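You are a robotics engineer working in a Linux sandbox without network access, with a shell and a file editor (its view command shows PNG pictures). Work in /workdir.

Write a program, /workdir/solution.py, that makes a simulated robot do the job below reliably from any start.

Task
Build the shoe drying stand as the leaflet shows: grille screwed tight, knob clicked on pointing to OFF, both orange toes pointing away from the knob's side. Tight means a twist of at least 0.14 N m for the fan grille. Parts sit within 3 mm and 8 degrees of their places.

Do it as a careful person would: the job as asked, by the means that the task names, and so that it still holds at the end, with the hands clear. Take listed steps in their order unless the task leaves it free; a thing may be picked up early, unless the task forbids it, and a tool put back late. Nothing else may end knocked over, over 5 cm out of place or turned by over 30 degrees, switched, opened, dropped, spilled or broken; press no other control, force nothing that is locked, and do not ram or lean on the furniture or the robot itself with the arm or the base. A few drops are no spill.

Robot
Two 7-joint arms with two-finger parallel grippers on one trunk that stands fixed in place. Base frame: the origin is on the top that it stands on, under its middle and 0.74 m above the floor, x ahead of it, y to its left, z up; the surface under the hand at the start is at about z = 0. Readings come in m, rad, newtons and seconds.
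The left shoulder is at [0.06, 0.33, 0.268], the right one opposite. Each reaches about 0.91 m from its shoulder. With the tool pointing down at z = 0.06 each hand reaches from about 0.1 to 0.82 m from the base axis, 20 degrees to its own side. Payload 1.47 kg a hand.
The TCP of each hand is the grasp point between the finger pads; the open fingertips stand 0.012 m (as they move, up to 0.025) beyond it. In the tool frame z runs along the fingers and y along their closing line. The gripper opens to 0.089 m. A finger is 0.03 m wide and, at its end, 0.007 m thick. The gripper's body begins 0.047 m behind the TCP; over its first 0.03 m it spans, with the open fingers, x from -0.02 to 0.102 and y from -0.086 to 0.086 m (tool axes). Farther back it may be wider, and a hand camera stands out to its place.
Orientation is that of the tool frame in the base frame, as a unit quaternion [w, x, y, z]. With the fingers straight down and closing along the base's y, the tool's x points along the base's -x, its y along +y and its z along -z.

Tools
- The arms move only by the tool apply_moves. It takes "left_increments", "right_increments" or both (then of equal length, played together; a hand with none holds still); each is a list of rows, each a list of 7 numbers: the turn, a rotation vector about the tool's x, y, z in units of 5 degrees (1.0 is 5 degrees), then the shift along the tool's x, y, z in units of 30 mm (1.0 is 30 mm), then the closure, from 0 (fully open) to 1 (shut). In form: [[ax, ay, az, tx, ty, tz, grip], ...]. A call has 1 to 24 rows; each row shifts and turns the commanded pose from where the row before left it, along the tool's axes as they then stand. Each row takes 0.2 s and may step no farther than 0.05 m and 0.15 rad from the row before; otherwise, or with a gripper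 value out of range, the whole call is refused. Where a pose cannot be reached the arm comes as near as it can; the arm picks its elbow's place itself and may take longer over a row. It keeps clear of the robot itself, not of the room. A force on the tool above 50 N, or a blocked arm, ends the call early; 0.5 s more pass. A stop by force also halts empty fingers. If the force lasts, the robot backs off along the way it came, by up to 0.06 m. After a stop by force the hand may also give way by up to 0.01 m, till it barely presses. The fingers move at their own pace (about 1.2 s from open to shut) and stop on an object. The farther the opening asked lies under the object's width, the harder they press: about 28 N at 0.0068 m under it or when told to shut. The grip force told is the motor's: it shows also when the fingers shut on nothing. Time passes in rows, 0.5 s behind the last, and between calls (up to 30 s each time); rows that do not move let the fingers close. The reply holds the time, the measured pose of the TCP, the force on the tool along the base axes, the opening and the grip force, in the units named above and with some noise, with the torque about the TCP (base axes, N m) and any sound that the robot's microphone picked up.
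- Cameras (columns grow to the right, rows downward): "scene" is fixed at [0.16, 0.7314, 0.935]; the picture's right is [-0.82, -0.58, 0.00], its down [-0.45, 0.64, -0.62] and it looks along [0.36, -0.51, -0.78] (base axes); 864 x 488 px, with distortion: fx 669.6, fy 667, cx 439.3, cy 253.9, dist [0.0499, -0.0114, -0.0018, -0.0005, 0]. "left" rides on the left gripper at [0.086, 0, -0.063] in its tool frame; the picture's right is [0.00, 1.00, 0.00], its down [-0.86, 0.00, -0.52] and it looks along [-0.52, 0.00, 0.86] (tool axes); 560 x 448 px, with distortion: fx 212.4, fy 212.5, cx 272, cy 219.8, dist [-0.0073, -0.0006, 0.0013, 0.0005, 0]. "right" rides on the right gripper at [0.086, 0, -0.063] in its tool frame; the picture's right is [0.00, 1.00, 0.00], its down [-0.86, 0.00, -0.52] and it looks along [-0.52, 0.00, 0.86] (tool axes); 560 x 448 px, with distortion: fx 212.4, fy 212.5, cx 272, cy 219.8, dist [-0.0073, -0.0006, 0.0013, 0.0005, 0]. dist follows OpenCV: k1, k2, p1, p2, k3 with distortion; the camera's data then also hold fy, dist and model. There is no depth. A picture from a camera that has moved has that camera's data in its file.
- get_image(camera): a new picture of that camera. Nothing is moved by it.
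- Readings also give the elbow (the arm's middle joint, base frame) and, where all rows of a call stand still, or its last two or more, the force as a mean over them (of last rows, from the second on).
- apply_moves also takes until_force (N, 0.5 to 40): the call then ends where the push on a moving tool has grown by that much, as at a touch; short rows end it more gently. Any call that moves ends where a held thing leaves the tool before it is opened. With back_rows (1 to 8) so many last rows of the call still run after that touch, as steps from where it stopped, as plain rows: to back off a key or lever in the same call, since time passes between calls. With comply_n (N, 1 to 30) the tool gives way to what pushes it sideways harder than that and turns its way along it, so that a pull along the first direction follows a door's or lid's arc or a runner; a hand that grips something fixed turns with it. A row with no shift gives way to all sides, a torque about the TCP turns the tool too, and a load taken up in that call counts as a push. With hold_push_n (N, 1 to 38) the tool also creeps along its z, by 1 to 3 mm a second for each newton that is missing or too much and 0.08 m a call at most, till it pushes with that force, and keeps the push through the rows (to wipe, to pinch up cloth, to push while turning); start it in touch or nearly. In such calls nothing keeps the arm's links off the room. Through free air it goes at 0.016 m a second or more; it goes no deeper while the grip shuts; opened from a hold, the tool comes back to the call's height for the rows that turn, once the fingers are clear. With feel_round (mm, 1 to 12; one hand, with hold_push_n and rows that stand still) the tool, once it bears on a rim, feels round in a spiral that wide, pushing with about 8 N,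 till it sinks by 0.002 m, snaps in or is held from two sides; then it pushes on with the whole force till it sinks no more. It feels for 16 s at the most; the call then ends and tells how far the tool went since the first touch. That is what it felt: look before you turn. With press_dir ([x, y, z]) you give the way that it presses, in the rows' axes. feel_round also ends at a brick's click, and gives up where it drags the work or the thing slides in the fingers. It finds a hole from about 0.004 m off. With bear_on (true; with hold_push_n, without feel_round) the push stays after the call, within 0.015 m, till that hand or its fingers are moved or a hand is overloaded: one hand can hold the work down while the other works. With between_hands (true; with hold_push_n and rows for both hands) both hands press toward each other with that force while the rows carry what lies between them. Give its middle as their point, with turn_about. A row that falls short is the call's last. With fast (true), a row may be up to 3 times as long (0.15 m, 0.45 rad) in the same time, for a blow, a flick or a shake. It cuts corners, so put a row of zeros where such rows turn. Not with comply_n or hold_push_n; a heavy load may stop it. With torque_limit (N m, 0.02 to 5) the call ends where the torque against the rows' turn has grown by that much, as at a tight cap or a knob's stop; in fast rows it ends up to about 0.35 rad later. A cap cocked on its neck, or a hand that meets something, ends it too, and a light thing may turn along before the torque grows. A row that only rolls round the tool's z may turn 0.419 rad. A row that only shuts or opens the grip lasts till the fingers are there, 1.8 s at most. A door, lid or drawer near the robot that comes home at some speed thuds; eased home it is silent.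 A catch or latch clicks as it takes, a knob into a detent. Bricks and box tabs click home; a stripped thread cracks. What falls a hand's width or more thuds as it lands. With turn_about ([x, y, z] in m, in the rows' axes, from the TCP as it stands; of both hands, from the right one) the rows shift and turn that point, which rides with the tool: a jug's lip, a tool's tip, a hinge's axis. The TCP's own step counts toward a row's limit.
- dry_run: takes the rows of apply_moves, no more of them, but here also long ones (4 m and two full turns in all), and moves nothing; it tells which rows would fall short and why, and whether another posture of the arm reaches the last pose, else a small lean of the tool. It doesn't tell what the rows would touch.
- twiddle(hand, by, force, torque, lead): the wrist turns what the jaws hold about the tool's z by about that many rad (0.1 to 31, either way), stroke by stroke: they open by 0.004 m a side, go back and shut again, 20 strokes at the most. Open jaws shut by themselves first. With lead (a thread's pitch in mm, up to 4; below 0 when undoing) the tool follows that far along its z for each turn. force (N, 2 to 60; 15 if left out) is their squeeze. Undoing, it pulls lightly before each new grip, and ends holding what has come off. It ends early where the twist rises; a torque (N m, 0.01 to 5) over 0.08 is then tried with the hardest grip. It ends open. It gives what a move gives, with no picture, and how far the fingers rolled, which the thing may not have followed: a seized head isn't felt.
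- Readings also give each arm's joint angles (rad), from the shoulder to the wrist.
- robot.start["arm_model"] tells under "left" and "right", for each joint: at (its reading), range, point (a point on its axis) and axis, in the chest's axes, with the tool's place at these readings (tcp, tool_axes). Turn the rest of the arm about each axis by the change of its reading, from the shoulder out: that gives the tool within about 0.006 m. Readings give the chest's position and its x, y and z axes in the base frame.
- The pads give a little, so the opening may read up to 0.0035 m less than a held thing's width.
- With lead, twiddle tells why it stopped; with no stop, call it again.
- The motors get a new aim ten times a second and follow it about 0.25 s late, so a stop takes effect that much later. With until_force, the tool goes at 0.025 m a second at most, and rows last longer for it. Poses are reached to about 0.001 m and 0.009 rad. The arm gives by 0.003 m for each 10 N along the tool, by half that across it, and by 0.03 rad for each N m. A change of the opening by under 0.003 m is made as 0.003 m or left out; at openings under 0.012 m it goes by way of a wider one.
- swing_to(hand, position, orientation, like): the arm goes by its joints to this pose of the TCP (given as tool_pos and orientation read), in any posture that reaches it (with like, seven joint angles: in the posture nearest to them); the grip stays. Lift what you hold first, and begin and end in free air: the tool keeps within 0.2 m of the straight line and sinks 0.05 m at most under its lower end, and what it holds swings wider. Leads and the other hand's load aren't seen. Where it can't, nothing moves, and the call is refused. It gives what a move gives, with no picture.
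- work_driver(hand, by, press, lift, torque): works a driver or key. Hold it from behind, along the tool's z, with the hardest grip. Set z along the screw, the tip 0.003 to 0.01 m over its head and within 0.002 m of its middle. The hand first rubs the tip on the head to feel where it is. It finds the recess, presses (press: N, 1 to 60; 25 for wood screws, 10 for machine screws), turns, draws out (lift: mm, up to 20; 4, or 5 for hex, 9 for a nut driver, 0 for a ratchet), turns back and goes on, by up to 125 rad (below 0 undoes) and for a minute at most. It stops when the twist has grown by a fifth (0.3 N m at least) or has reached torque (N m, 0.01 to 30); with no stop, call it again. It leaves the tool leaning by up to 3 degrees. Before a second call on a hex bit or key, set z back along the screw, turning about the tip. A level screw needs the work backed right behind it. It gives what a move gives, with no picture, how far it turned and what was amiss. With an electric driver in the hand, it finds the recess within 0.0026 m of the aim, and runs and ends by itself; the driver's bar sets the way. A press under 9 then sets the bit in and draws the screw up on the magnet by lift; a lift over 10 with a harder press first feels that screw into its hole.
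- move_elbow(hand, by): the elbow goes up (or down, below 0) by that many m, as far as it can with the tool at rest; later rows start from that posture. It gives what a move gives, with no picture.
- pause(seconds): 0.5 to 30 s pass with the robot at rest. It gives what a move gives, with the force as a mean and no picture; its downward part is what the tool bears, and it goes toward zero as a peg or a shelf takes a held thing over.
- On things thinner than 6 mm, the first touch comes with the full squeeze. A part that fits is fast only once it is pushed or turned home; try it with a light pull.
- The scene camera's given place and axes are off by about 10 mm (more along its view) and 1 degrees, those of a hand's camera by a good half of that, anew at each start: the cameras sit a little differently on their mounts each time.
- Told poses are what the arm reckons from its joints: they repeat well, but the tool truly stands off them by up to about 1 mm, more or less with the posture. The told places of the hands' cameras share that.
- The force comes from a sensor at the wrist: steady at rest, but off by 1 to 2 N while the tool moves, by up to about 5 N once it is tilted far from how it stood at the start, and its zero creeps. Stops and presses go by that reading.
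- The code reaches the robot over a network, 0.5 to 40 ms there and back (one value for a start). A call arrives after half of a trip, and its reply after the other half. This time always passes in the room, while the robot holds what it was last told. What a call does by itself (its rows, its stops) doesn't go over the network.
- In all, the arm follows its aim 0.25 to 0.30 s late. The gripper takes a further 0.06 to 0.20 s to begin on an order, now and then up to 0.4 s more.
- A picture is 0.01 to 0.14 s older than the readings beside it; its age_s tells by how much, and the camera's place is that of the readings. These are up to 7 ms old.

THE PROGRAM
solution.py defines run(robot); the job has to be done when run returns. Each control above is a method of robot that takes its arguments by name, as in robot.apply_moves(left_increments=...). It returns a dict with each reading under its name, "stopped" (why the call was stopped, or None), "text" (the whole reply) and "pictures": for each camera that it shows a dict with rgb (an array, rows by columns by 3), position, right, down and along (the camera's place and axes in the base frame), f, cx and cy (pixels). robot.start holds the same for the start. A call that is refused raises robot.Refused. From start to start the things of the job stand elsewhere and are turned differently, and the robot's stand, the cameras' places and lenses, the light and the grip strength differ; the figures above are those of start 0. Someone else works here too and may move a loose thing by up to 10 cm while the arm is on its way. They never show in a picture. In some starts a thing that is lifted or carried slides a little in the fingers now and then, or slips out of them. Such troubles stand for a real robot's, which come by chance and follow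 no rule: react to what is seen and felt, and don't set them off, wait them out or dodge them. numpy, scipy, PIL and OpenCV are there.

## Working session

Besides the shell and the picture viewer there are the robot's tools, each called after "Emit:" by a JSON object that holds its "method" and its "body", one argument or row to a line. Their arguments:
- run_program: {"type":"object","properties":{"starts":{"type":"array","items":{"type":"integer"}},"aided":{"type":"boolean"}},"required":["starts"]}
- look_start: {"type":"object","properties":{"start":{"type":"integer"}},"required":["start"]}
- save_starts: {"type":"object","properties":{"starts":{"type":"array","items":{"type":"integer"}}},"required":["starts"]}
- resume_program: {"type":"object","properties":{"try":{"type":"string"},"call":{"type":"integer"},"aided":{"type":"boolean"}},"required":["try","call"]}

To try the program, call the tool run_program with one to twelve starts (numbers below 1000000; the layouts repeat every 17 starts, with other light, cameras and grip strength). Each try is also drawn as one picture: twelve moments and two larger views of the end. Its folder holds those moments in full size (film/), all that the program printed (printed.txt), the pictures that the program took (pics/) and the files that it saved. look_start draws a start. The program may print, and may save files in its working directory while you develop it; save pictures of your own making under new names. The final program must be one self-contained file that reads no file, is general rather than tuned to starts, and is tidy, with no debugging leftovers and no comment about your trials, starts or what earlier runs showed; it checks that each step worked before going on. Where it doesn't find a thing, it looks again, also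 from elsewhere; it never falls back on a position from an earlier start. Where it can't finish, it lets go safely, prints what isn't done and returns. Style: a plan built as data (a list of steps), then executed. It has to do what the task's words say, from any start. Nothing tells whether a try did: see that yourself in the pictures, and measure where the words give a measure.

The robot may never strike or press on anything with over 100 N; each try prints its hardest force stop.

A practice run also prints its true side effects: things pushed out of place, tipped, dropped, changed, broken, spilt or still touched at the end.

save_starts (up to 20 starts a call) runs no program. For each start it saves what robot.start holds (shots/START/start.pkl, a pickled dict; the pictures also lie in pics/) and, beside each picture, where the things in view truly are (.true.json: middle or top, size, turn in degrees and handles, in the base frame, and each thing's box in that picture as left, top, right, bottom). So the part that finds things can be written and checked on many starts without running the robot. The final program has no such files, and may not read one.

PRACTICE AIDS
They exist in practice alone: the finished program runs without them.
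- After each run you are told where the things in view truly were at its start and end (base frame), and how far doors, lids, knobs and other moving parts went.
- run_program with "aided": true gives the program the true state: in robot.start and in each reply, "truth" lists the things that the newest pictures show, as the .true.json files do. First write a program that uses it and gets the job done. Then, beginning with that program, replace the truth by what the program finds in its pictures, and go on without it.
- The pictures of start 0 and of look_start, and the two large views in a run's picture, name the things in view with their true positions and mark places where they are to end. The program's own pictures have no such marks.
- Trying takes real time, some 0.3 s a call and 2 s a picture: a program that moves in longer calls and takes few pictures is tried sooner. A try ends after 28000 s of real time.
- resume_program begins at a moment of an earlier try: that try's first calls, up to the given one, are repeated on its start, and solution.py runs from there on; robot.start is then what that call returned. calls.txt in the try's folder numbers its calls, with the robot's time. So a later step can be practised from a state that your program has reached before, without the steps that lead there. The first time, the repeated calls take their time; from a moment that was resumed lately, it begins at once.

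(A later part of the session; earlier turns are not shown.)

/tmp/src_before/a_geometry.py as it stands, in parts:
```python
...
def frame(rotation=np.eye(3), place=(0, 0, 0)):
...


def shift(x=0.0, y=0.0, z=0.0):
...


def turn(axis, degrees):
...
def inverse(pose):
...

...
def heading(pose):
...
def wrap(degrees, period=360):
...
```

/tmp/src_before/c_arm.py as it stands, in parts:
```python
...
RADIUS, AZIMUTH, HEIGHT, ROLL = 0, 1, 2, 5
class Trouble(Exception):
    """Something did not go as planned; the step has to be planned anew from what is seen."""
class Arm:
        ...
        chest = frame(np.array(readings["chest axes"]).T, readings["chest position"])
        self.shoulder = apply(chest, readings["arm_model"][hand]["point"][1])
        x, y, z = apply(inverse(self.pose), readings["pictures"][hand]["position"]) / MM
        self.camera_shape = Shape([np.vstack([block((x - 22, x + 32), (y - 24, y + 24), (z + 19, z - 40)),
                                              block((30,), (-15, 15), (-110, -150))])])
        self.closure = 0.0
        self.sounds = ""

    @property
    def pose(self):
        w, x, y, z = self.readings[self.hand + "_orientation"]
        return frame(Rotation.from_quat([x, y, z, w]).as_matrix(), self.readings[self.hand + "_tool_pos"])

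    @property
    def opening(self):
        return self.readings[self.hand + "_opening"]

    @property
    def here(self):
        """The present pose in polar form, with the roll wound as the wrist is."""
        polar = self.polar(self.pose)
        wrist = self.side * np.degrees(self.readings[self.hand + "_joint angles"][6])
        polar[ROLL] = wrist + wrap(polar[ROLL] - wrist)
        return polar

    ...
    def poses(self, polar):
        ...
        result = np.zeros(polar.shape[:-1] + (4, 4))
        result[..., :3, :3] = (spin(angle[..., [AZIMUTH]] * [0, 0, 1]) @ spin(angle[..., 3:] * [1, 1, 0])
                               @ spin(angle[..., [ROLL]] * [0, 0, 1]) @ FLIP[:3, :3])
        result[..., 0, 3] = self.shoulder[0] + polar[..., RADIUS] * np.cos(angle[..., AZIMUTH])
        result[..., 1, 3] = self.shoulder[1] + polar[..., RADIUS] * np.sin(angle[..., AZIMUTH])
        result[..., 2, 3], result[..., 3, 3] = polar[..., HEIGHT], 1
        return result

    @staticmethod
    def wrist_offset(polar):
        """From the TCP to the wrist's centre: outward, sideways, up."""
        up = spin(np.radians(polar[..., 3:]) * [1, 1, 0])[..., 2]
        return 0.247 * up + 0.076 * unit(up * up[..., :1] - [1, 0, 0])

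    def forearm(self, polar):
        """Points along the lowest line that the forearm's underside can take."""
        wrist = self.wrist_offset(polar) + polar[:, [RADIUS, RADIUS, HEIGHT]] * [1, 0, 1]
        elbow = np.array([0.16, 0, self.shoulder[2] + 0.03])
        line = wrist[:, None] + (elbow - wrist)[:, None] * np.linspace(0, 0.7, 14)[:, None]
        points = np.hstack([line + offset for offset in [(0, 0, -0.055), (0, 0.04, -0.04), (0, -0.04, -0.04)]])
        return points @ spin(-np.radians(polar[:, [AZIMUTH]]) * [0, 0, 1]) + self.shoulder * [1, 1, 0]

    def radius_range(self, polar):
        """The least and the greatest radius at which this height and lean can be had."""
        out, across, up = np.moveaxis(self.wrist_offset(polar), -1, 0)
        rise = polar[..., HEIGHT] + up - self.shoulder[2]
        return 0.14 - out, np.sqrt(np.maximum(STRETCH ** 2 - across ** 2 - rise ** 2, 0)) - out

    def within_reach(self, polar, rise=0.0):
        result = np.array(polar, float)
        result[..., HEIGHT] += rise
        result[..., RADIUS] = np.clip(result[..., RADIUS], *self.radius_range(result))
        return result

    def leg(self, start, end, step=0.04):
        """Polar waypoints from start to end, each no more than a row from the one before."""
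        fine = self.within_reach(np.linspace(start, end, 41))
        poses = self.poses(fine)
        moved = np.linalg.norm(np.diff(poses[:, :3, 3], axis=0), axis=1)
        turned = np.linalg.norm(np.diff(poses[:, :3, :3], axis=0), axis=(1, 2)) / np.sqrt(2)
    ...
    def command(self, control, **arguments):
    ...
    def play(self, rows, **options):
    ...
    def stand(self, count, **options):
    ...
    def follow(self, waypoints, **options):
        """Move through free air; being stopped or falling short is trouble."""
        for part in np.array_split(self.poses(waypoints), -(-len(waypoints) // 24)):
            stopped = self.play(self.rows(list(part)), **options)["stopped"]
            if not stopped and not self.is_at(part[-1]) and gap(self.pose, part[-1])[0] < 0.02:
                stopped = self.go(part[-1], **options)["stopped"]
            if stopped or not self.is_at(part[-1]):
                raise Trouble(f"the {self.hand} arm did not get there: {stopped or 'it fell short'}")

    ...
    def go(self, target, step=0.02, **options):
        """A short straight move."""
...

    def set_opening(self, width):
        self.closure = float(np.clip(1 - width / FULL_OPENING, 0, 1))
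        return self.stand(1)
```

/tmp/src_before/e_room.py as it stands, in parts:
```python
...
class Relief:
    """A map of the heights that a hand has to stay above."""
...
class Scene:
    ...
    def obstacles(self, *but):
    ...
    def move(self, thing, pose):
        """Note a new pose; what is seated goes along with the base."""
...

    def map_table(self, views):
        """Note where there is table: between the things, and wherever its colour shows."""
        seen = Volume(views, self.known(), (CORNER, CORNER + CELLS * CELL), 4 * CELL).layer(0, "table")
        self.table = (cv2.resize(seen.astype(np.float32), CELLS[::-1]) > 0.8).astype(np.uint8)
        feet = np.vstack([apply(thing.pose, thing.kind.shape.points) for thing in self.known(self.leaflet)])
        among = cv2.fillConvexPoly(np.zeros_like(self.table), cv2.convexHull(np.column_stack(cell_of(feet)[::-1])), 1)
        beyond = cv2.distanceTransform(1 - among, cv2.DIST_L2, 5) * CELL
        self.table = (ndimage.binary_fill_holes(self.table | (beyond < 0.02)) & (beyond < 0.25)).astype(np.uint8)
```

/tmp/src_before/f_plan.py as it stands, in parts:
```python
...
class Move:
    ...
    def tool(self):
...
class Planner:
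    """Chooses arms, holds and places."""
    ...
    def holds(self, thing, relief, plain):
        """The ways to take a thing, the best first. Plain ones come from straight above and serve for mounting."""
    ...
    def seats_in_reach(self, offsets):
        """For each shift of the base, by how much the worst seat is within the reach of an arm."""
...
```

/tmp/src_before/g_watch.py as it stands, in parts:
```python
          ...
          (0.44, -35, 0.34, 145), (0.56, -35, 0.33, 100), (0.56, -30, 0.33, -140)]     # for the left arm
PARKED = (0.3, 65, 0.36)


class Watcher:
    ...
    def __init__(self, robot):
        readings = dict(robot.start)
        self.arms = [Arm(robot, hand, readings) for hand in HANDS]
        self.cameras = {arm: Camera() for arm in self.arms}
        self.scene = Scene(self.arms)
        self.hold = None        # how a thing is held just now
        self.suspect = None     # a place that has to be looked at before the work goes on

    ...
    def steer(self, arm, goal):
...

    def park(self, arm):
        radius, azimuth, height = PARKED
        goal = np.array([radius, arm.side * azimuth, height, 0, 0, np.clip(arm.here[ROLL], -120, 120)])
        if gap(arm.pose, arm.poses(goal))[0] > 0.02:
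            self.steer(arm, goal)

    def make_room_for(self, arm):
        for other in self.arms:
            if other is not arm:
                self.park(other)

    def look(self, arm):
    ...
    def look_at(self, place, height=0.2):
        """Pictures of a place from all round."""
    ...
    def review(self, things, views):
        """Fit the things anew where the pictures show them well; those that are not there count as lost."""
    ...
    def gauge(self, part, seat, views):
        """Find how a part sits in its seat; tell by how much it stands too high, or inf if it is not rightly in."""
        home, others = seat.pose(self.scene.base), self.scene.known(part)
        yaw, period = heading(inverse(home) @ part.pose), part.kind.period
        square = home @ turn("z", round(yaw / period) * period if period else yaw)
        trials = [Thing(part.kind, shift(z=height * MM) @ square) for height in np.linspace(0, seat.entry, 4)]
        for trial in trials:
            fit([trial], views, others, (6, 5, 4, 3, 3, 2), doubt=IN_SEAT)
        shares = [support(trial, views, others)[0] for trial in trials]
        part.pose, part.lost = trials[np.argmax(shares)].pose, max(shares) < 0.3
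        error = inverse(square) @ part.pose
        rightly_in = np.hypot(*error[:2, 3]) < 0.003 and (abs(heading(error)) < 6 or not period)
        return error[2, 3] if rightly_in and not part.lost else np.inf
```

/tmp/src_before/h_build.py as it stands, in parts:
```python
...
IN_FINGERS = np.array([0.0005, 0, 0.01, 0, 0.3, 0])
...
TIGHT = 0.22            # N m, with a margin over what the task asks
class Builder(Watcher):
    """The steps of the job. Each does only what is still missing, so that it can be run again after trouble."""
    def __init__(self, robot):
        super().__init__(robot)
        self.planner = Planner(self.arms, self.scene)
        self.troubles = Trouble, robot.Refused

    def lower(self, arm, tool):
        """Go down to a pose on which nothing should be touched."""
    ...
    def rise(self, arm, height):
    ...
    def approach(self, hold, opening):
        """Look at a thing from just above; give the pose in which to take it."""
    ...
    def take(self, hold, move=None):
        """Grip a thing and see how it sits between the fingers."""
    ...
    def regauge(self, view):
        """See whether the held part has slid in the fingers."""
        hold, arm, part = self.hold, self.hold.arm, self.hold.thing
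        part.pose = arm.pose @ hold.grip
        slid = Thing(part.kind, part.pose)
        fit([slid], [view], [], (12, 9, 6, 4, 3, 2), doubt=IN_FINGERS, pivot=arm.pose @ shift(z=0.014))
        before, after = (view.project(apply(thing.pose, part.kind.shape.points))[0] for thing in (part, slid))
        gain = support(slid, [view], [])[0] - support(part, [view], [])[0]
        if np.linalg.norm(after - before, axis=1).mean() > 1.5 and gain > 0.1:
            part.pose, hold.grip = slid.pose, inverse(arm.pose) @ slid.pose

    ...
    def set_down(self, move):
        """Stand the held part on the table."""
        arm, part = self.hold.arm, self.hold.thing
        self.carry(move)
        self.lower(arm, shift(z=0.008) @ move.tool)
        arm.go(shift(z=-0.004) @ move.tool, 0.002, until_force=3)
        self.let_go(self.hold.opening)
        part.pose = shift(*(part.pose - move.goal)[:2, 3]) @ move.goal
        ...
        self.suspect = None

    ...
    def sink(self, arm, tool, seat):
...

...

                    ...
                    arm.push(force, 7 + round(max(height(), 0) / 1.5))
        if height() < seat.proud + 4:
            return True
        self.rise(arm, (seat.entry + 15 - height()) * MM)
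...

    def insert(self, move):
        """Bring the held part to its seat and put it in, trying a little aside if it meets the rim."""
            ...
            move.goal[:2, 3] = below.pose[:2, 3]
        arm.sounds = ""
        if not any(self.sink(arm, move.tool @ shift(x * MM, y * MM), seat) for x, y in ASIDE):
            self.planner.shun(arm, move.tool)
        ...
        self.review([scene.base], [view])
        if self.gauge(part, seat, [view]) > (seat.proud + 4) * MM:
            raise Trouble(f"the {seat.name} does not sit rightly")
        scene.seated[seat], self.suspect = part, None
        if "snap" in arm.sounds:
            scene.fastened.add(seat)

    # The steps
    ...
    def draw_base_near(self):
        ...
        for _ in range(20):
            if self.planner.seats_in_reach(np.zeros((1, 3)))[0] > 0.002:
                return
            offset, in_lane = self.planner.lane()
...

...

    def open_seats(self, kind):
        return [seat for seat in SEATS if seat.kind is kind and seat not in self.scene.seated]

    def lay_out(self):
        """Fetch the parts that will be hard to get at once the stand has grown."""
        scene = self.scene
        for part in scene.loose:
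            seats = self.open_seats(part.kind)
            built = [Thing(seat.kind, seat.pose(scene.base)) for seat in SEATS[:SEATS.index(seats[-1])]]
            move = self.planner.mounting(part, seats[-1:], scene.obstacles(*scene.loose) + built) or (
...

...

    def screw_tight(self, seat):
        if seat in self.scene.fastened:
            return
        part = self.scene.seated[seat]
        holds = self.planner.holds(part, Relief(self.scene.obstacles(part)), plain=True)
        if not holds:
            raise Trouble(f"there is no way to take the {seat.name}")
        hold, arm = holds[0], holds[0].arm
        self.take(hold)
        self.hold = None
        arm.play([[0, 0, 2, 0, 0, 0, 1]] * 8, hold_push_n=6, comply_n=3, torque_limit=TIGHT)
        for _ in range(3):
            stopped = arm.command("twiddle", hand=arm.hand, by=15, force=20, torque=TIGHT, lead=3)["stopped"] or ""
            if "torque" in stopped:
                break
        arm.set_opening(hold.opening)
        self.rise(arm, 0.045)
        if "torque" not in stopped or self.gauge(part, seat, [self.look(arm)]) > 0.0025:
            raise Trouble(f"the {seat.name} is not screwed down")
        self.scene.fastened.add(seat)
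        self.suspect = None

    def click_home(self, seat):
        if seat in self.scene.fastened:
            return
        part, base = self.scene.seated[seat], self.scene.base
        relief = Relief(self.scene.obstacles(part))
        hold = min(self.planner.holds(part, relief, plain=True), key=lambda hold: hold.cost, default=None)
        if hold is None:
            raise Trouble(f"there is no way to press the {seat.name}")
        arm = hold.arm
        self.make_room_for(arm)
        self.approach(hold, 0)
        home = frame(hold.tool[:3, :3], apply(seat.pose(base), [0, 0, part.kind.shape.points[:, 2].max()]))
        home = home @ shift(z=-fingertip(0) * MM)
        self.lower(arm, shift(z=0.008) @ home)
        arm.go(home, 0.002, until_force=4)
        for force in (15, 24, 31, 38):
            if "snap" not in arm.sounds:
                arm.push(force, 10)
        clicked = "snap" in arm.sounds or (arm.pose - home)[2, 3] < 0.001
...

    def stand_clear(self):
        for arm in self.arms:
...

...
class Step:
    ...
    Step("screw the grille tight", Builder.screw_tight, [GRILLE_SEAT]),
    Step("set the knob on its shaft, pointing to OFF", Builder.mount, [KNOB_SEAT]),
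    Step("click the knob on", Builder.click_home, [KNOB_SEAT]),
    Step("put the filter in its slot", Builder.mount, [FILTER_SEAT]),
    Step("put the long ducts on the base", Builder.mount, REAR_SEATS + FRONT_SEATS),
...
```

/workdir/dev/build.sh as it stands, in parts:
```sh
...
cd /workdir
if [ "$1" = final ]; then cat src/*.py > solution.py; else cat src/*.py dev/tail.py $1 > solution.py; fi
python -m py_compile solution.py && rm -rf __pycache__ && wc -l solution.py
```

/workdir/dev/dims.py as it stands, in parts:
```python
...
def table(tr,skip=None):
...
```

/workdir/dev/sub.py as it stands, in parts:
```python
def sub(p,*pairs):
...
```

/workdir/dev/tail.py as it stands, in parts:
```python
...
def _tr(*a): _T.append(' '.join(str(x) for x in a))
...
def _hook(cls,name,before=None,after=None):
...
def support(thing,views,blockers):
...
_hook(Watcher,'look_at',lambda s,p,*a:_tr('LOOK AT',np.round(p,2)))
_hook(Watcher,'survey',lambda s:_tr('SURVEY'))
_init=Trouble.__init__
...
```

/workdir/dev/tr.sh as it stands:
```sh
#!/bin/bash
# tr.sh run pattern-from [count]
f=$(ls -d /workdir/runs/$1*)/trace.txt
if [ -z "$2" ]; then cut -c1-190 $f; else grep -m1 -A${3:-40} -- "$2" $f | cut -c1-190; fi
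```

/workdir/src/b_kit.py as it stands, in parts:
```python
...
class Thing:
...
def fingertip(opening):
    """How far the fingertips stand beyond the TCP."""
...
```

```bash
cd /workdir && python - <<'E'
import sys;sys.path.insert(0,'dev')
from sub import sub
sub('src/c_arm.py',
('''    @property
    def here(self):''','''    @property
    def joints(self):
        return self.readings[self.hand + "_joint angles"]

    @property
    def here(self):'''),
('''np.degrees(self.readings[self.hand + "_joint angles"][6])''','np.degrees(self.joints[6])'),
('''raise Trouble(f"the {self.hand} arm did not get there: {stopped or 'it fell short'}")''',
 '''raise Trouble(f"the {self.hand} arm {(stopped or 'fell short').split(';')[0]}")'''),
('''    def set_opening(self, width):''','''    def swing(self, polar):
        """Go by the joints to an upright pose, into the posture that has the elbow on top."""
        pose, angle = self.poses(polar), np.radians(polar) * self.side
        self.command("swing_to", hand=self.hand, position=pose[:3, 3].tolist(),
                     orientation=np.roll(Rotation.from_matrix(pose[:3, :3]).as_quat(), 1).tolist(),
                     like=[-angle[AZIMUTH], 0, 0, 1.7, 0, 1.5, angle[ROLL]])

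    def set_opening(self, width):'''))
sub('src/e_room.py',
('''    def map_table(self, views):''','''    def unseat(self, seat):
        """Note that a part, and all that is stacked on it, has to be mounted anew."""
        del self.seated[seat]
        self.fastened.discard(seat)
        for other in [other for other in self.seated if other.on is seat]:
            self.unseat(other)

    def map_table(self, views):'''))
sub('src/g_watch.py',
('''PARKED = (0.3, 65, 0.36)
''','''PARKED, AHEAD = (0.3, 65, 0.36), (0.46, -10, 0.38)
'''),
('''        self.hold = None        # how''','''        self.troubles = Trouble, robot.Refused
        self.hold = None        # how'''),
('''    def park(self, arm):
        radius, azimuth, height = PARKED
        goal = np.array([radius, arm.side * azimuth, height, 0, 0, np.clip(arm.here[ROLL], -120, 120)])
        if gap(arm.pose, arm.poses(goal))[0] > 0.02:
            self.steer(arm, goal)

    def make_room_for(self, arm):
        for other in self.arms:
            if other is not arm:
                self.park(other)
''','''    @staticmethod
    def station(arm, radius, azimuth, height):
        return np.array([radius, arm.side * azimuth, height, 0, 0, np.clip(arm.here[ROLL], -120, 120)])

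    def unwind(self, arm):
        """The upper arm twists more and more as the arm works; undo that high above the table."""
        if abs(arm.joints[2]) > 1.3:
            with contextlib.suppress(*self.troubles):
                self.steer(arm, self.station(arm, *AHEAD))
            with contextlib.suppress(*self.troubles):
                if arm.here[HEIGHT] > 0.33:
                    arm.swing(self.station(arm, *AHEAD))

    def park(self, arm):
        if gap(arm.pose, arm.poses(self.station(arm, *PARKED)))[0] > 0.02:
            self.unwind(arm)
            self.steer(arm, self.station(arm, *PARKED))

    def make_room_for(self, arm):
        for other in self.arms:
            if other is not arm:
                self.park(other)
        self.unwind(arm)
'''),
('''        yaw, period = heading(inverse(home) @ part.pose), part.kind.period
        square = home @ turn("z", round(yaw / period) * period if period else yaw)
        trials = [Thing(part.kind, shift(z=height * MM) @ square) for height in np.linspace(0, seat.entry, 4)]
''','''        lowest = home @ turn("z", heading(inverse(home) @ part.pose))
        trials = [Thing(part.kind, shift(z=height * MM) @ lowest) for height in np.linspace(0, seat.entry, 4)]
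'''),
('''        error = inverse(square) @ part.pose
        rightly_in = np.hypot(*error[:2, 3]) < 0.003 and (abs(heading(error)) < 6 or not period)
        return error[2, 3] if rightly_in and not part.lost else np.inf
''','''        error = inverse(home) @ part.pose
        askew = part.kind.pinches[0][0] != "round" and abs(wrap(heading(error), part.kind.period)) > 7
        return np.inf if part.lost or askew or np.hypot(*error[:2, 3]) > 0.004 else error[2, 3]
'''))
sub('src/h_build.py',
('''        self.planner = Planner(self.arms, self.scene)
        self.troubles = Trouble, robot.Refused
''','''        self.planner = Planner(self.arms, self.scene)
'''),
('''        slid = Thing(part.kind, part.pose)
        fit([slid], [view], [], (12, 9, 6, 4, 3, 2), doubt=IN_FINGERS, pivot=arm.pose @ shift(z=0.014))
''','''        trials = [Thing(part.kind, shift(z=-depth) @ part.pose) for depth in (0, 0.01, 0.02, 0.03)]
        for trial in trials:
            fit([trial], [view], [], (12, 9, 6, 4, 3, 2), pivot=arm.pose @ shift(z=0.014),
                doubt=IN_FINGERS + [0, 0, 0, 0, 0, 0.4 * (part.kind is KNOB)])
        slid = max(trials, key=lambda trial: support(trial, [view], [])[0] - 4 * gap(trial.pose, part.pose)[0])
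'''),
('''        self.lower(arm, shift(z=0.008) @ move.tool)
        arm.go(shift(z=-0.004) @ move.tool, 0.002, until_force=3)
''','''        if not arm.go(shift(z=0.008) @ move.tool, 0.01, until_force=6)["stopped"]:
            arm.go(shift(z=-0.004) @ move.tool, 0.002, until_force=3)
'''),
('''        if height() < seat.proud + 4:
''','''        if height() < max(seat.proud + 4, seat.entry - 6):
'''),
('''        arm.sounds = ""
        if not any(''','''        for each in self.arms:
            each.sounds = ""
        if not any('''),
('''        if self.gauge(part, seat, [view]) > (seat.proud + 4) * MM:
            raise Trouble(f"the {seat.name} does not sit rightly")
        scene.seated[seat], self.suspect = part, None
        if "snap" in arm.sounds:
            scene.fastened.add(seat)
''','''        height = self.gauge(part, seat, [view]) / MM
        if seat.proud + 2.5 < height < seat.entry - 4:
            height = self.press(part, seat) / MM
        if height > seat.proud + 4:
            raise Trouble(f"the {seat.name} does not sit rightly")
        scene.seated[seat], self.suspect = part, None

    def hold_from_above(self, part):
        for hold in self.planner.holds(part, Relief(self.scene.obstacles(part)), plain=True):
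            return hold
        raise Trouble(f"there is no way to get at the {part.kind.name}")

    def press(self, part, seat):
        """Press a part down with the shut fingertips, ever harder; tell by how much it then stands too high."""
        hold = self.hold_from_above(part)
        arm = hold.arm
        self.make_room_for(arm)
        self.approach(hold, 0)
        touch = frame(hold.tool[:3, :3], [*part.pose[:2, 3], part.top + fingertip(0) * MM])
        self.lower(arm, shift(z=0.008) @ touch)
        arm.go(shift(z=-0.004) @ touch, 0.002, until_force=4)
        for force in (22, 30, 38):
            if "snap" not in arm.sounds:
                arm.stand(14, hold_push_n=force)
        self.rise(arm, HOVER)
        arm.set_opening(hold.opening)
        return self.gauge(part, seat, [self.look(arm)])

    @contextlib.contextmanager
    def gripping(self, part):
        """Hold a part that stays in its seat."""
        hold = self.hold_from_above(part)
        self.take(hold)
        try:
            yield hold.arm
        finally:
            self.hold = None
            hold.arm.set_opening(hold.opening)
        self.rise(hold.arm, 0.04)

    def confirm(self, seat, height):
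        """A seated part that was gauged has to be mounted anew if it is no longer in."""
        self.suspect = None
        if height > (seat.proud + 5) * MM:
            self.suspect = self.scene.seated[seat].middle
            self.scene.unseat(seat)
            raise Trouble(f"the {seat.name} does not sit rightly")
'''),
('''            if self.planner.seats_in_reach(np.zeros((1, 3)))[0] > 0.002:
''','''            if GRILLE_SEAT in self.scene.seated or self.planner.seats_in_reach(np.zeros((1, 3)))[0] > 0.008:
'''),
('''        for part in scene.loose:
            seats = self.open_seats(part.kind)
''','''        for part in [] if scene.seated else scene.loose:
            seats = [seat for seat in SEATS if seat.kind is part.kind]
'''),
('''    def open_seats(self, kind):
        return [seat for seat in SEATS if seat.kind is kind and seat not in self.scene.seated]

''',''),
)
s=open('src/h_build.py').read()
a=s.index('    def screw_tight(');b=s.index('    def stand_clear(')
s=s[:a]+'''    def screw_tight(self, seat):
        if seat in self.scene.fastened:
            return
        part = self.scene.seated[seat]
        with self.gripping(part) as arm:
            arm.play([[0, 0, 2, 0, 0, 0, 1]] * 8, hold_push_n=6, comply_n=3, torque_limit=TIGHT)
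            replies = (arm.command("twiddle", hand=arm.hand, by=15, force=20, torque=TIGHT, lead=3) for _ in range(2))
            tight = any("torque" in (reply["stopped"] or "") for reply in replies)
        height = self.gauge(part, seat, [self.look(arm)])
        self.confirm(seat, height)
        if not tight or height > 0.003:
            raise Trouble(f"the {seat.name} is not screwed down")
        self.scene.fastened.add(seat)

    def point_to_off(self, seat):
        part = self.scene.seated[seat]

        def error():
            return heading(inverse(seat.pose(self.scene.base)) @ part.pose)

        for _ in range(4):
            if abs(error()) < 3.5:
                return
            with self.gripping(part) as arm:
                arm.go(part.pose @ turn("z", -error()) @ inverse(part.pose) @ arm.pose, torque_limit=0.3)
                part.pose = part.pose @ turn("z", -error())
            self.confirm(seat, self.gauge(part, seat, [self.look(arm)]))
        raise Trouble(f"the {seat.name} does not point to OFF")

    def click_home(self, seat):
        def clicked():
            return seat in self.scene.fastened or any("snap" in arm.sounds for arm in self.arms)

        if not clicked():
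            self.confirm(seat, self.press(self.scene.seated[seat], seat))
        if not clicked():
            raise Trouble(f"the {seat.name} has not clicked home")
        self.scene.fastened.add(seat)

    def inspect(self):
        """Look at the stand from all round to see that what is only plugged in is still there."""
        scene = self.scene
        views = self.look_at(scene.base.middle, height=0.3)
        self.review([scene.base], views)
        for seat in SEATS[SEATS.index(FILTER_SEAT):]:
            self.confirm(seat, self.gauge(scene.seated[seat], seat, views))

'''+s[b:]
s=s.replace('''    Step("set the knob on its shaft, pointing to OFF", Builder.mount, [KNOB_SEAT]),
    Step("click the knob on", Builder.click_home, [KNOB_SEAT]),
''','''    Step("set the knob on its shaft", Builder.mount, [KNOB_SEAT]),
    Step("point the knob to OFF", Builder.point_to_off, [KNOB_SEAT]),
    Step("click the knob on", Builder.click_home, [KNOB_SEAT]),
    Step("see that the knob still points to OFF", Builder.point_to_off, [KNOB_SEAT]),
''')
open('src/h_build.py','w').write(s)
sub('dev/tail.py',("_hook(Watcher,'survey',","_hook(Arm,'swing',lambda s,p:_tr('  SWING',s.hand,s.joints),lambda s,r,p:_tr('     ->',s.joints,s.here.round(2)))\n_hook(Builder,'press',lambda s,p,seat:_tr('  PRESS',seat.name))\n_hook(Watcher,'survey',"))
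E
dev/build.sh
```

```text
1906 solution.py
```

Emit:
{"method": "run_program", "body": {
  "starts": [1,2,3,5,6,7],
  "aided": true
}}

```text
start 1: the program ran to its end; ended at 1346 s after 1013 calls; force stops 0; side effects: none; picture: runs/018_start1/film.png
truly, at the start (base frame, m): drying stand base middle [0.564, -0.054, 0.039], turned -91.0 degrees; long air duct middle [0.597, 0.277, 0.048], turned -13.0 degrees; long air duct middle [0.329, -0.096, 0.048], turned 147.0 degrees; long air duct middle [0.607, 0.366, 0.048], turned -63.0 degrees; long air duct middle [0.613, -0.374, 0.048], turned 39.0 degrees; short air duct middle [0.52, 0.186, 0.036], turned -15.0 degrees; shoe nozzle middle [0.383, 0.008, 0.029], turned 1.0 degrees; glove paddle middle [0.507, 0.296, 0.04], turned -89.0 degrees; short air duct middle [0.431, -0.462, 0.036], turned -151.0 degrees; shoe nozzle middle [0.39, -0.25, 0.029], turned -86.0 degrees; glove paddle middle [0.654, -0.284, 0.04], turned 70.0 degrees; fan wheel middle [0.756, -0.114, 0.017], turned 122.0 degrees; odor filter middle [0.621, 0.184, 0.023], turned 147.0 degrees; fan grille middle [0.406, 0.266, 0.011], turned 110.0 degrees; timer knob middle [0.501, -0.356, 0.009], turned 128.0 degrees
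truly, at the end (base frame, m): drying stand base middle [0.564, -0.054, 0.039], turned -91.0 degrees; long air duct middle [0.611, 0.008, 0.1], turned -1.0 degrees; long air duct middle [0.521, -0.183, 0.1], turned 88.0 degrees; long air duct middle [0.527, 0.078, 0.1], turned -91.0 degrees; long air duct middle [0.609, -0.117, 0.1], turned -1.0 degrees; short air duct middle [0.611, 0.008, 0.168], turned -1.0 degrees; shoe nozzle middle [0.427, -0.06, 0.017], turned -28.0 degrees; glove paddle middle [0.507, 0.296, 0.04], turned -89.0 degrees; short air duct middle [0.609, -0.116, 0.168], turned -91.0 degrees; shoe nozzle middle [0.624, -0.117, 0.216], turned -91.0 degrees; glove paddle middle [0.326, 0.075, 0.04], turned 136.0 degrees; fan wheel middle [0.532, -0.053, 0.069], turned 162.0 degrees; odor filter middle [0.529, 0.02, 0.075], turned 89.0 degrees; fan grille middle [0.532, -0.053, 0.082], turned 25.0 degrees; timer knob middle [0.517, -0.123, 0.061], turned -91.0 degrees
Trouble at 'put the nozzles on the short ducts, toes away from the knob's side': the nozzle is not where it was
Trouble at 'put the nozzles on the short ducts, toes away from the knob's side': the nozzle is not where it was
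Trouble at 'put the nozzles on the short ducts, toes away from the knob's side': the left arm would be in the robot's own way
Trouble at 'put the nozzles on the short ducts, toes away from the knob's side': the nozzle is not where it was
Trouble at 'put the nozzles on the short ducts, toes away from the knob's side': the right arm stopped in row 4 (right hand): the held thing left the tool
Trouble at 'put the nozzles on the short ducts, toes away from the knob's side': the paddle is not where it was
Trouble at 'put the nozzles on the short ducts, toes away from the knob's side': the nozzle can't be brought to its seat
Trouble at 'put the nozzles on the short ducts, toes away from the knob's side': the nozzle can't be brought to its seat
Not done: put the nozzles on the short ducts, toes away from the knob's side; put the paddles on the front long ducts; check the stand; take the hands away
CHECK worst 349.9 mm 47 deg; nozzle [123.9   0.9  -0.1] yaw 0 tilt 0; paddle [   5.2 -200.2 -132. ] yaw 47 tilt 0; paddle [-254.8 -200.2 -132. ] yaw 47 tilt 0
elbow 0.25 t=1346 cpu 94s calls 1012 pics 208

start 2: the program ran to its end; ended at 1489 s after 947 calls; force stops 0; side effects: none; picture: runs/018_start2/film.png
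truly, at the start (base frame, m): drying stand base middle [0.606, -0.025, 0.039], turned -88.0 degrees; long air duct middle [0.565, 0.358, 0.048], turned 48.0 degrees; long air duct middle [0.778, -0.128, 0.048], turned -165.0 degrees; long air duct middle [0.337, 0.296, 0.048], turned 44.0 degrees; long air duct middle [0.642, -0.24, 0.048], turned -127.0 degrees; short air duct middle [0.728, 0.25, 0.036], turned -154.0 degrees; shoe nozzle middle [0.615, 0.244, 0.029], turned -100.0 degrees; glove paddle middle [0.389, 0.148, 0.04], turned 16.0 degrees; short air duct middle [0.703, -0.413, 0.036], turned -41.0 degrees; shoe nozzle middle [0.563, -0.267, 0.029], turned -166.0 degrees; glove paddle middle [0.36, -0.326, 0.04], turned 77.0 degrees; fan wheel middle [0.442, 0.069, 0.017], turned -108.0 degrees; odor filter middle [0.626, -0.339, 0.023], turned -105.0 degrees; fan grille middle [0.288, -0.074, 0.011], turned 149.0 degrees; timer knob middle [0.47, -0.05, 0.009], turned 98.0 degrees
truly, at the end (base frame, m): drying stand base middle [0.584, -0.028, 0.039], turned -89.0 degrees; long air duct middle [0.541, 0.102, 0.1], turned 91.0 degrees; long air duct middle [0.546, -0.158, 0.1], turned -179.0 degrees; long air duct middle [0.629, 0.035, 0.1], turned 91.0 degrees; long air duct middle [0.631, -0.089, 0.1], turned -179.0 degrees; short air duct middle [0.629, 0.036, 0.168], turned -89.0 degrees; shoe nozzle middle [0.615, 0.244, 0.029], turned -100.0 degrees; glove paddle middle [0.389, 0.148, 0.04], turned 16.0 degrees; short air duct middle [0.63, -0.09, 0.168], turned 1.0 degrees; shoe nozzle middle [0.563, -0.267, 0.029], turned -166.0 degrees; glove paddle middle [0.36, -0.326, 0.04], turned 77.0 degrees; fan wheel middle [0.552, -0.028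, 0.069], turned -117.0 degrees; odor filter middle [0.547, 0.044, 0.075], turned -89.0 degrees; fan grille middle [0.552, -0.028, 0.082], turned 155.0 degrees; timer knob middle [0.54, -0.099, 0.061], turned -90.0 degrees
Trouble at 'put the short ducts on the rear long ducts': the right arm fell short
Trouble at 'put the short ducts on the rear long ducts': the left arm fell short
Trouble at 'put the short ducts on the rear long ducts': the right arm fell short
Trouble at 'put the short ducts on the rear long ducts': the right arm fell short
Trouble at 'put the short ducts on the rear long ducts': the fingers did not shut rightly on the short duct
Trouble at 'put the short ducts on the rear long ducts': the right arm fell short
Trouble at 'put the short ducts on the rear long ducts': the right arm fell short
Trouble at 'put the short ducts on the rear long ducts': the right arm fell short
Trouble at 'put the short ducts on the rear long ducts': the right arm fell short
Trouble at 'put the short ducts on the rear long ducts': the right arm fell short
Trouble at 'put the short ducts on the rear long ducts': the right arm fell short
Trouble at 'put the short ducts on the rear long ducts': the right arm fell short
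Not done: put the short ducts on the rear long ducts; put the nozzles on the short ducts, toes away from the knob's side; put the paddles on the front long ducts; check the stand; take the hands away
CHECK worst 283.1 mm 77 deg; nozzle [-209.4  -24.5 -187.1] yaw -11 tilt 0; nozzle [ 176.6  -85.4 -187.1] yaw -77 tilt 0; paddle [ -49.4 -151.9 -132. ] yaw -75 tilt 0; paddle [ 164.  -189.2 -132. ] yaw -14 tilt 0
elbow 0.41 t=1489 cpu 27s calls 946 pics 161

start 3: the program ran to its end; ended at 1355 s after 894 calls; force stops 0; side effects: none; picture: runs/018_start3/film.png
truly, at the start (base frame, m): drying stand base middle [0.49, 0.05, 0.039], turned -90.0 degrees; long air duct middle [0.66, -0.021, 0.048], turned -147.0 degrees; long air duct middle [0.471, -0.164, 0.048], turned -87.0 degrees; long air duct middle [0.351, 0.2, 0.048], turned 124.0 degrees; long air duct middle [0.346, -0.033, 0.048], turned 80.0 degrees; short air duct middle [0.305, 0.325, 0.036], turned -13.0 degrees; shoe nozzle middle [0.222, 0.135, 0.029], turned -157.0 degrees; glove paddle middle [0.551, 0.44, 0.04], turned -171.0 degrees; short air duct middle [0.467, -0.25, 0.036], turned 173.0 degrees; shoe nozzle middle [0.72, -0.14, 0.029], turned -26.0 degrees; glove paddle middle [0.617, -0.131, 0.04], turned -151.0 degrees; fan wheel middle [0.326, 0.397, 0.017], turned -64.0 degrees; odor filter middle [0.256, -0.195, 0.023], turned 58.0 degrees; fan grille middle [0.445, 0.356, 0.011], turned 115.0 degrees; timer knob middle [0.324, -0.307, 0.009], turned 16.0 degrees
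truly, at the end (base frame, m): drying stand base middle [0.49, 0.05, 0.039], turned -90.0 degrees; long air duct middle [0.536, -0.012, 0.1], turned 180.0 degrees; long air duct middle [0.536, 0.112, 0.1], turned 0.0 degrees; long air duct middle [0.45, 0.18, 0.1], turned 90.0 degrees; long air duct middle [0.45, -0.08, 0.1], turned 0.0 degrees; short air duct middle [0.537, -0.012, 0.168], turned 0.0 degrees; glove paddle middle [0.551, 0.44, 0.04], turned -171.0 degrees; short air duct middle [0.536, 0.112, 0.168], turned 180.0 degrees; shoe nozzle middle [0.72, -0.14, 0.029], turned -26.0 degrees; glove paddle middle [0.617, -0.131, 0.04], turned -151.0 degrees; fan wheel middle [0.458, 0.05, 0.069], turned -115.0 degrees; odor filter middle [0.455, 0.122, 0.075], turned 90.0 degrees; fan grille middle [0.458, 0.05, 0.082], turned 79.0 degrees; timer knob middle [0.445, -0.02, 0.061], turned -91.0 degrees
Trouble at 'put the long ducts on the base': the right arm fell short
Trouble at 'put the short ducts on the rear long ducts': the right arm fell short
Trouble at 'put the short ducts on the rear long ducts': the left arm fell short
Trouble at 'put the short ducts on the rear long ducts': the left arm fell short
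Trouble at 'put the short ducts on the rear long ducts': the right arm fell short
Trouble at 'put the short ducts on the rear long ducts': the right arm fell short
Trouble at 'put the short ducts on the rear long ducts': the right arm fell short
Trouble at 'put the short ducts on the rear long ducts': the right arm fell short
Trouble at 'put the short ducts on the rear long ducts': the right arm fell short
Trouble at 'put the short ducts on the rear long ducts': the right arm fell short
Trouble at 'put the short ducts on the rear long ducts': the right arm fell short
Trouble at 'put the short ducts on the rear long ducts': the right arm fell short
Not done: put the short ducts on the rear long ducts; put the nozzles on the short ducts, toes away from the knob's side; put the paddles on the front long ducts; check the stand; take the hands away
CHECK worst 356.9 mm 81 deg; nozzle [ 252.   169.8 -187.1] yaw 64 tilt 0; nozzle [ 128.   169.8 -187.1] yaw 64 tilt 0; paddle [-260.  101. -132.] yaw -81 tilt 0; paddle [  51.  167. -132.] yaw -61 tilt 0
elbow 0.41 t=1354 cpu 24s calls 893 pics 159

start 5: the program ran to its end; ended at 1470 s after 957 calls; force stops 0; side effects: none; picture: runs/018_start5/film.png
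truly, at the start (base frame, m): drying stand base middle [0.587, 0.062, 0.039], turned -89.0 degrees; long air duct middle [0.727, 0.343, 0.048], turned 166.0 degrees; long air duct middle [0.726, -0.099, 0.048], turned -117.0 degrees; long air duct middle [0.733, 0.075, 0.048], turned -47.0 degrees; long air duct middle [0.451, -0.126, 0.048], turned -4.0 degrees; short air duct middle [0.408, 0.435, 0.036], turned 138.0 degrees; shoe nozzle middle [0.439, -0.028, 0.029], turned 53.0 degrees; glove paddle middle [0.536, 0.289, 0.04], turned -155.0 degrees; short air duct middle [0.766, -0.376, 0.036], turned 62.0 degrees; shoe nozzle middle [0.757, -0.209, 0.029], turned -60.0 degrees; glove paddle middle [0.505, -0.273, 0.04], turned -45.0 degrees; fan wheel middle [0.402, 0.253, 0.017], turned 22.0 degrees; odor filter middle [0.303, -0.022, 0.023], turned -45.0 degrees; fan grille middle [0.43, -0.192, 0.011], turned 88.0 degrees; timer knob middle [0.416, 0.141, 0.009], turned -173.0 degrees
truly, at the end (base frame, m): drying stand base middle [0.6, -0.007, 0.039], turned -89.0 degrees; long air duct middle [0.645, 0.056, 0.1], turned 91.0 degrees; long air duct middle [0.647, -0.068, 0.1], turned -89.0 degrees; long air duct middle [0.558, 0.123, 0.1], turned 1.0 degrees; long air duct middle [0.561, -0.138, 0.1], turned 1.0 degrees; short air duct middle [0.645, 0.056, 0.168], turned 90.0 degrees; shoe nozzle middle [0.439, -0.028, 0.029], turned 53.0 degrees; glove paddle middle [0.536, 0.289, 0.04], turned -155.0 degrees; short air duct middle [0.648, -0.068, 0.168], turned 91.0 degrees; shoe nozzle middle [0.757, -0.209, 0.029], turned -60.0 degrees; glove paddle middle [0.505, -0.273, 0.04], turned -45.0 degrees; fan wheel middle [0.569, -0.007, 0.069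], turned 15.0 degrees; odor filter middle [0.564, 0.065, 0.075], turned -89.0 degrees; fan grille middle [0.568, -0.007, 0.082], turned 137.0 degrees; timer knob middle [0.556, -0.078, 0.061], turned -87.0 degrees
Trouble at 'have the base within reach': the base is not where it was
Trouble at 'put the filter in its slot': the long duct is not where it was
Trouble at 'put the short ducts on the rear long ducts': the left arm fell short
Trouble at 'put the short ducts on the rear long ducts': the left arm fell short
Trouble at 'put the short ducts on the rear long ducts': the left arm fell short
Trouble at 'put the short ducts on the rear long ducts': the left arm fell short
Trouble at 'put the short ducts on the rear long ducts': the left arm fell short
Trouble at 'put the short ducts on the rear long ducts': the right arm fell short
Trouble at 'put the short ducts on the rear long ducts': the right arm fell short
Trouble at 'put the short ducts on the rear long ducts': the right arm fell short
Trouble at 'put the short ducts on the rear long ducts': the right arm fell short
Trouble at 'put the short ducts on the rear long ducts': the right arm fell short
Trouble at 'put the short ducts on the rear long ducts': the right arm fell short
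Trouble at 'put the short ducts on the rear long ducts': the right arm fell short
Trouble at 'put the short ducts on the rear long ducts': the right arm fell short
Not done: put the short ducts on the rear long ducts; put the nozzles on the short ducts, toes away from the knob's side; put the paddles on the front long ducts; check the stand; take the hands away
CHECK worst 300.9 mm 142 deg; nozzle [  80.2 -221.5 -187.1] yaw 142 tilt 0; nozzle [ 142.7   93.3 -187.1] yaw 29 tilt 0; paddle [-167.1  -18.8 -132. ] yaw -66 tilt 0; paddle [ 134.3  -59.6 -132. ] yaw 44 tilt 0
elbow 0.36 t=1470 cpu 31s calls 956 pics 196

start 6: the program ran to its end; ended at 1031 s after 693 calls; force stops 0; side effects: none; picture: runs/018_start6/film.png
truly, at the start (base frame, m): drying stand base middle [0.612, 0.025, 0.039], turned -93.0 degrees; long air duct middle [0.504, 0.296, 0.048], turned 66.0 degrees; long air duct middle [0.779, -0.304, 0.048], turned 145.0 degrees; long air duct middle [0.356, 0.315, 0.048], turned 51.0 degrees; long air duct middle [0.859, -0.156, 0.048], turned -134.0 degrees; short air duct middle [0.453, 0.364, 0.036], turned 159.0 degrees; shoe nozzle middle [0.476, 0.153, 0.029], turned 21.0 degrees; glove paddle middle [0.655, 0.343, 0.04], turned 175.0 degrees; short air duct middle [0.807, -0.033, 0.036], turned 153.0 degrees; shoe nozzle middle [0.409, -0.225, 0.029], turned -82.0 degrees; glove paddle middle [0.683, -0.198, 0.04], turned -154.0 degrees; fan wheel middle [0.759, 0.142, 0.017], turned 41.0 degrees; odor filter middle [0.59, -0.288, 0.023], turned 122.0 degrees; fan grille middle [0.405, 0.03, 0.011], turned 74.0 degrees; timer knob middle [0.414, -0.09, 0.009], turned 171.0 degrees
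truly, at the end (base frame, m): drying stand base middle [0.59, 0.017, 0.039], turned -92.0 degrees; long air duct middle [0.638, 0.078, 0.1], turned 88.0 degrees; long air duct middle [0.546, -0.112, 0.1], turned 178.0 degrees; long air duct middle [0.635, -0.047, 0.1], turned 89.0 degrees; long air duct middle [0.554, 0.148, 0.1], turned -91.0 degrees; short air duct middle [0.635, -0.046, 0.168], turned 89.0 degrees; shoe nozzle middle [0.651, 0.077, 0.216], turned -93.0 degrees; glove paddle middle [0.553, 0.147, 0.172], turned 89.0 degrees; short air duct middle [0.637, 0.078, 0.168], turned 178.0 degrees; shoe nozzle middle [0.649, -0.046, 0.216], turned -91.0 degrees; glove paddle middle [0.546, -0.111, 0.172], turned -92.0 degrees; fan wheel middle [0.558, 0.018, 0.069], turned 37.0 degrees; odor filter middle [0.557, 0.09, 0.075], turned 88.0 degrees; fan grille middle [0.558, 0.018, 0.082], turned 31.0 degrees; timer knob middle [0.543, -0.052, 0.061], turned -90.0 degrees
Trouble at 'put the long ducts on the base': the left arm stopped in row 4 (left hand): the held thing left the tool
Trouble at 'put the short ducts on the rear long ducts': the right arm fell short
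Trouble at 'put the short ducts on the rear long ducts': the right arm fell short
The stand is built.
CHECK worst 2.0 mm 2 deg
elbow 0.31 t=1031 cpu 28s calls 692 pics 129

start 7: the program ran to its end; ended at 698 s after 476 calls; force stops 0; side effects: none; picture: runs/018_start7/film.png
truly, at the start (base frame, m): drying stand base middle [0.455, -0.272, 0.039], turned 118.0 degrees; long air duct middle [0.383, 0.067, 0.048], turned 146.0 degrees; long air duct middle [0.275, -0.424, 0.048], turned 133.0 degrees; long air duct middle [0.712, 0.194, 0.048], turned -57.0 degrees; long air duct middle [0.149, -0.22, 0.048], turned 171.0 degrees; short air duct middle [0.614, 0.122, 0.036], turned -82.0 degrees; shoe nozzle middle [0.587, -0.107, 0.029], turned -144.0 degrees; glove paddle middle [0.398, -0.005, 0.04], turned -117.0 degrees; short air duct middle [0.238, -0.305, 0.036], turned 139.0 degrees; shoe nozzle middle [0.198, -0.116, 0.029], turned -123.0 degrees; glove paddle middle [0.268, -0.064, 0.04], turned 28.0 degrees; fan wheel middle [0.633, 0.041, 0.017], turned 13.0 degrees; odor filter middle [0.5, 0.052, 0.023], turned 42.0 degrees; fan grille middle [0.292, 0.101, 0.011], turned 132.0 degrees; timer knob middle [0.168, -0.389, 0.009], turned 2.0 degrees
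truly, at the end (base frame, m): drying stand base middle [0.456, -0.272, 0.039], turned 118.0 degrees; long air duct middle [0.444, -0.348, 0.1], turned -152.0 degrees; long air duct middle [0.552, -0.367, 0.1], turned -152.0 degrees; long air duct middle [0.386, -0.238, 0.1], turned -62.0 degrees; long air duct middle [0.429, -0.138, 0.1], turned 118.0 degrees; short air duct middle [0.386, -0.238, 0.168], turned -152.0 degrees; shoe nozzle middle [0.43, -0.354, 0.216], turned 118.0 degrees; glove paddle middle [0.429, -0.137, 0.172], turned -62.0 degrees; short air duct middle [0.444, -0.348, 0.168], turned -152.0 degrees; shoe nozzle middle [0.373, -0.245, 0.216], turned 118.0 degrees; glove paddle middle [0.552, -0.367, 0.172], turned 119.0 degrees; fan wheel middle [0.484, -0.257, 0.069], turned -5.0 degrees; odor filter middle [0.521, -0.318, 0.075], turned 118.0 degrees; fan grille middle [0.484, -0.256, 0.082], turned 113.0 degrees; timer knob middle [0.462, -0.189, 0.061], turned 119.0 degrees; succulent middle [0.198, -0.735, 0.053], turned -155.0 degrees
The stand is built.
CHECK worst 2.2 mm 1 deg
elbow 0.38 t=698 cpu 22s calls 475 pics 94
```

```bash
cd /workdir && dev/tr.sh 018_start2 "INSERT short duct" 40
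```

```text
  INSERT short duct [  0.62  22.87   0.19  -0.35  -0.22 -22.06] home z=0.1897
    regauge p60 sup=0.55  err=[-0.2 -1.3  0.2] yaw=-0.5 tilt=0
    #305 r {'until_force': 6} z=0.2056 F=[0.6, 0.3, 1.0] M=[-0.09, 0.15, -0.01] w=0.0341 force
    #306 r {'hold_push_n': 12, 'comply_n': 2} z=0.2055 F=[-0.4, 0.0, 10.9] M=[-0.12, 0.25, 0.0] w=0.0341
    #311 r {'until_force': 6} z=0.2056 F=[0.4, 0.4, 0.8] M=[-0.06, 0.11, 0.0] w=0.0341 force
    #312 r {'hold_push_n': 12, 'comply_n': 2} z=0.2055 F=[0.1, 0.3, 10.8] M=[-0.14, 0.27, 0.0] w=0.0341
    #318 r {'hold_push_n': 14, 'comply_n': 2} z=0.1898 F=[-1.7, 0.1, 13.3] M=[-0.08, 0.16, -0.03] w=0.0341
    gauge short duct p61 3.3 sup=0.62 err=[ 2.3 -0.8  3.2] yaw=-0.8 tilt=0
  PRESS short duct
    #329 r {'hold_push_n': 22} z=0.2275 F=[-3.5, -0.5, 22.0] M=[-0.18, 0.42, -0.02] w=0.0
    #330 r {'hold_push_n': 30} z=0.2277 F=[-4.6, -2.0, 30.3] M=[-0.17, 0.58, 0.02] w=0.0
    #331 r {'hold_push_n': 38} z=0.2279 F=[-5.5, -2.1, 37.5] M=[-0.2, 0.72, 0.09] w=0.0
!!! TROUBLE #332 p62 the right arm fell short
LOOK AT [ 0.63 -0.09  0.17]
      review short duct p66 n4 0.37/571 err=[ 0.7 -0.5  3.2] yaw=-0.9 tilt=0
TAKE #341 t=543.8 short duct left [  0.67  -6.85   0.06  -0.     0.   -55.54] cost 0.1
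    held p68 w=0.0341 err=[-0.2  0.1 -0.1] yaw=-0.3 tilt=0 grip [-0.3  0.  57.3]
  INSERT short duct [  0.64 -27.39   0.19  -0.37  -0.19  28.36] home z=0.1893
    regauge p69 sup=0.68  err=[-0.1 -0.2  0.3] yaw=-0.2 tilt=0
    #359 l {'until_force': 6} z=0.2052 F=[0.0, 0.0, 0.8] M=[0.04, 0.05, -0.02] w=0.0341 force
    #360 l {'hold_push_n': 12, 'comply_n': 2} z=0.2051 F=[-0.9, 0.4, 11.3] M=[0.11, 0.26, -0.03] w=0.0341
    #365 l {'until_force': 6} z=0.2053 F=[0.3, 0.1, 0.8] M=[0.01, 0.08, -0.02] w=0.0341 force
    #366 l {'hold_push_n': 12, 'comply_n': 2} z=0.205 F=[-0.6, 0.9, 11.6] M=[0.04, 0.32, -0.03] w=0.0341
    #372 l {'hold_push_n': 14, 'comply_n': 2} z=0.1892 F=[-1.8, 0.9, 13.9] M=[0.07, 0.16, -0.01] w=0.0341
    gauge short duct p70 3.3 sup=0.64 err=[ 2.8 -0.6  3.2] yaw=-0.1 tilt=0
  PRESS short duct
    #382 l {'hold_push_n': 22} z=0.2272 F=[-3.4, 1.8, 22.1] M=[0.1, 0.43, -0.02] w=0.0
    #383 l {'hold_push_n': 30} z=0.2272 F=[-5.2, 2.8, 29.6] M=[0.12, 0.58, -0.05] w=0.0
    #384 l {'hold_push_n': 38} z=0.2273 F=[-6.9, 3.7, 37.8] M=[0.17, 0.72, 0.0] w=0.0
!!! TROUBLE #385 p71 the left arm fell short
LOOK AT [0.63 0.04 0.17]
      review short duct p75 n4 0.40/404 err=[1.2 2.  3.2] yaw=-3.3 tilt=0
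TAKE #395 t=630.2 short duct right [  0.62  23.05   0.19  -0.     0.   -25.36] cost 0.2
    held p77 w=0.0351 err=[ 1.6 -0.2  3.2] yaw=-2.6 tilt=0 grip [-0.5  0.1 57.5]
  INSERT short duct [  0.62  22.86   0.19   0.11   0.32 -21.81] home z=0.1895
    regauge p78 sup=0.70 SLID [-0.4 -0.   2.4  0.  -0.4  0. ] err=[ 1.2 -0.1  1.2] yaw=-0.1 tilt=1
    #413 r {'until_force': 6} z=0.2092 F=[0.4, 0.6, 0.9] M=[-0.11, 0.12, 0.0] w=0.0341 force
    #414 r {'hold_push_n': 12, 'comply_n': 2} z=0.2087 F=[0.4, 0.2, 10.8] M=[-0.1, 0.32, 0.01] w=0.0341
    #419 r {'until_force': 6} z=0.209 F=[0.6, 0.4, 0.5] M=[-0.08, 0.14, 0.01] w=0.0341 force
    #420 r {'hold_push_n': 12, 'comply_n': 2} z=0.2087 F=[0.2, -0.3, 11.5] M=[-0.09, 0.32, 0.03] w=0.0341
    #426 r {'hold_push_n': 14, 'comply_n': 2} z=0.1927 F=[-1.1, -0.5, 13.7] M=[-0.13, 0.22, 0.02] w=0.0341
```

```bash
cd /workdir && grep -h -A1 SWING runs/018_start[237]/trace.txt | head -30; cat dev/calls.py
```

```text
  SWING right [1.759, -0.365, -1.306, 1.644, -0.351, 1.593, -0.045]
    #172 r {'position': [0.5130115663856156, -0.25012183827321205, 0.38], 'orientation': [5.929815178675563e-17, 0.9684123100316159, 0.24935436186124657, 1.5268551055340324e-17], 'like': [np.float64(0.17453292519943295), 0, 0, 1.7, 0, 1.5, np.float64(-0.32949407536650477)]} z=0.3802 F=[0.9, 0.7, 0.3] M=[-0.09, 0.13, 0.0] w=0.0411
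--
  SWING left [-1.381, -0.307, 1.325, 1.644, 0.3, 1.58, 0.014]
    #65 l {'position': [0.5129115663856156, 0.250321838273212, 0.38], 'orientation': [6.118207307434813e-17, 0.9991790795018692, 0.040511320464745315, 2.480602946819151e-18], 'like': [np.float64(0.17453292519943295), 0, 0, 1.7, 0, 1.5, np.float64(0.25557774446067055)]} z=0.3795 F=[0.2, 0.3, 0.0] M=[-0.04, 0.03, 0.0] w=0.02
--
  SWING right [-1.412, -0.354, 1.321, 1.644, 0.347, 1.59, 1.466]
    #127 r {'position': [0.5129115663856156, -0.24992183827321207, 0.38], 'orientation': [4.331490919146813e-17, 0.7073861495677882, -0.7068273023869825, -4.328068967090883e-17], 'like': [np.float64(0.17453292519943295), 0, 0, 1.7, 0, 1.5, np.float64(1.7445389227113712)]} z=0.3801 F=[0.2, 0.0, 0.0] M=[-0.01, 0.02, -0.01] w=0.0396
import sys,pickle,numpy as np
from scipy.spatial.transform import Rotation as R
np.set_printoptions(suppress=True,precision=2,linewidth=200)
st,L=pickle.load(open(sys.argv[1]+'/rec.pkl','rb'))
for i in range(int(sys.argv[2]),int(sys.argv[3])+1):
    n,kw,r=L[i-1]
    if isinstance(r,str): print(i,n,r); continue
    if n in('dry_run','get_image'): print(i,n); continue
    h=kw.get('hand') or kw.get('camera') or ('left' if 'left_increments' in kw else 'right')
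    rows=np.array(kw.get(h+'_increments',[[0]*7]))
    q=r[h+'_orientation'];M=R.from_quat(q[1:]+q[:1]).as_matrix()
    print(i,n[:6],h[0],f"t={r['clock']:.0f}",len(rows),'rot',rows[:,:3].sum(0)*5,'mm',rows[:,3:6].sum(0)*30,{k:v for k,v in kw.items() if 'incr' not in k and k!='camera'},'->',(np.array(r[h+'_tool_pos'])*1000).round(1),'z',np.degrees(M[:2,2]).round(1),'yaw %.1f'%np.degrees(np.arctan2(-M[1,0],-M[0,0])),'F',r[h+'_ft_force'],'w',r[h+'_opening'],'elb',np.array(r[h+'_elbow']).round(2) if len(sys.argv)>4 else '',(r.get('stopped') or '')[:30])
```

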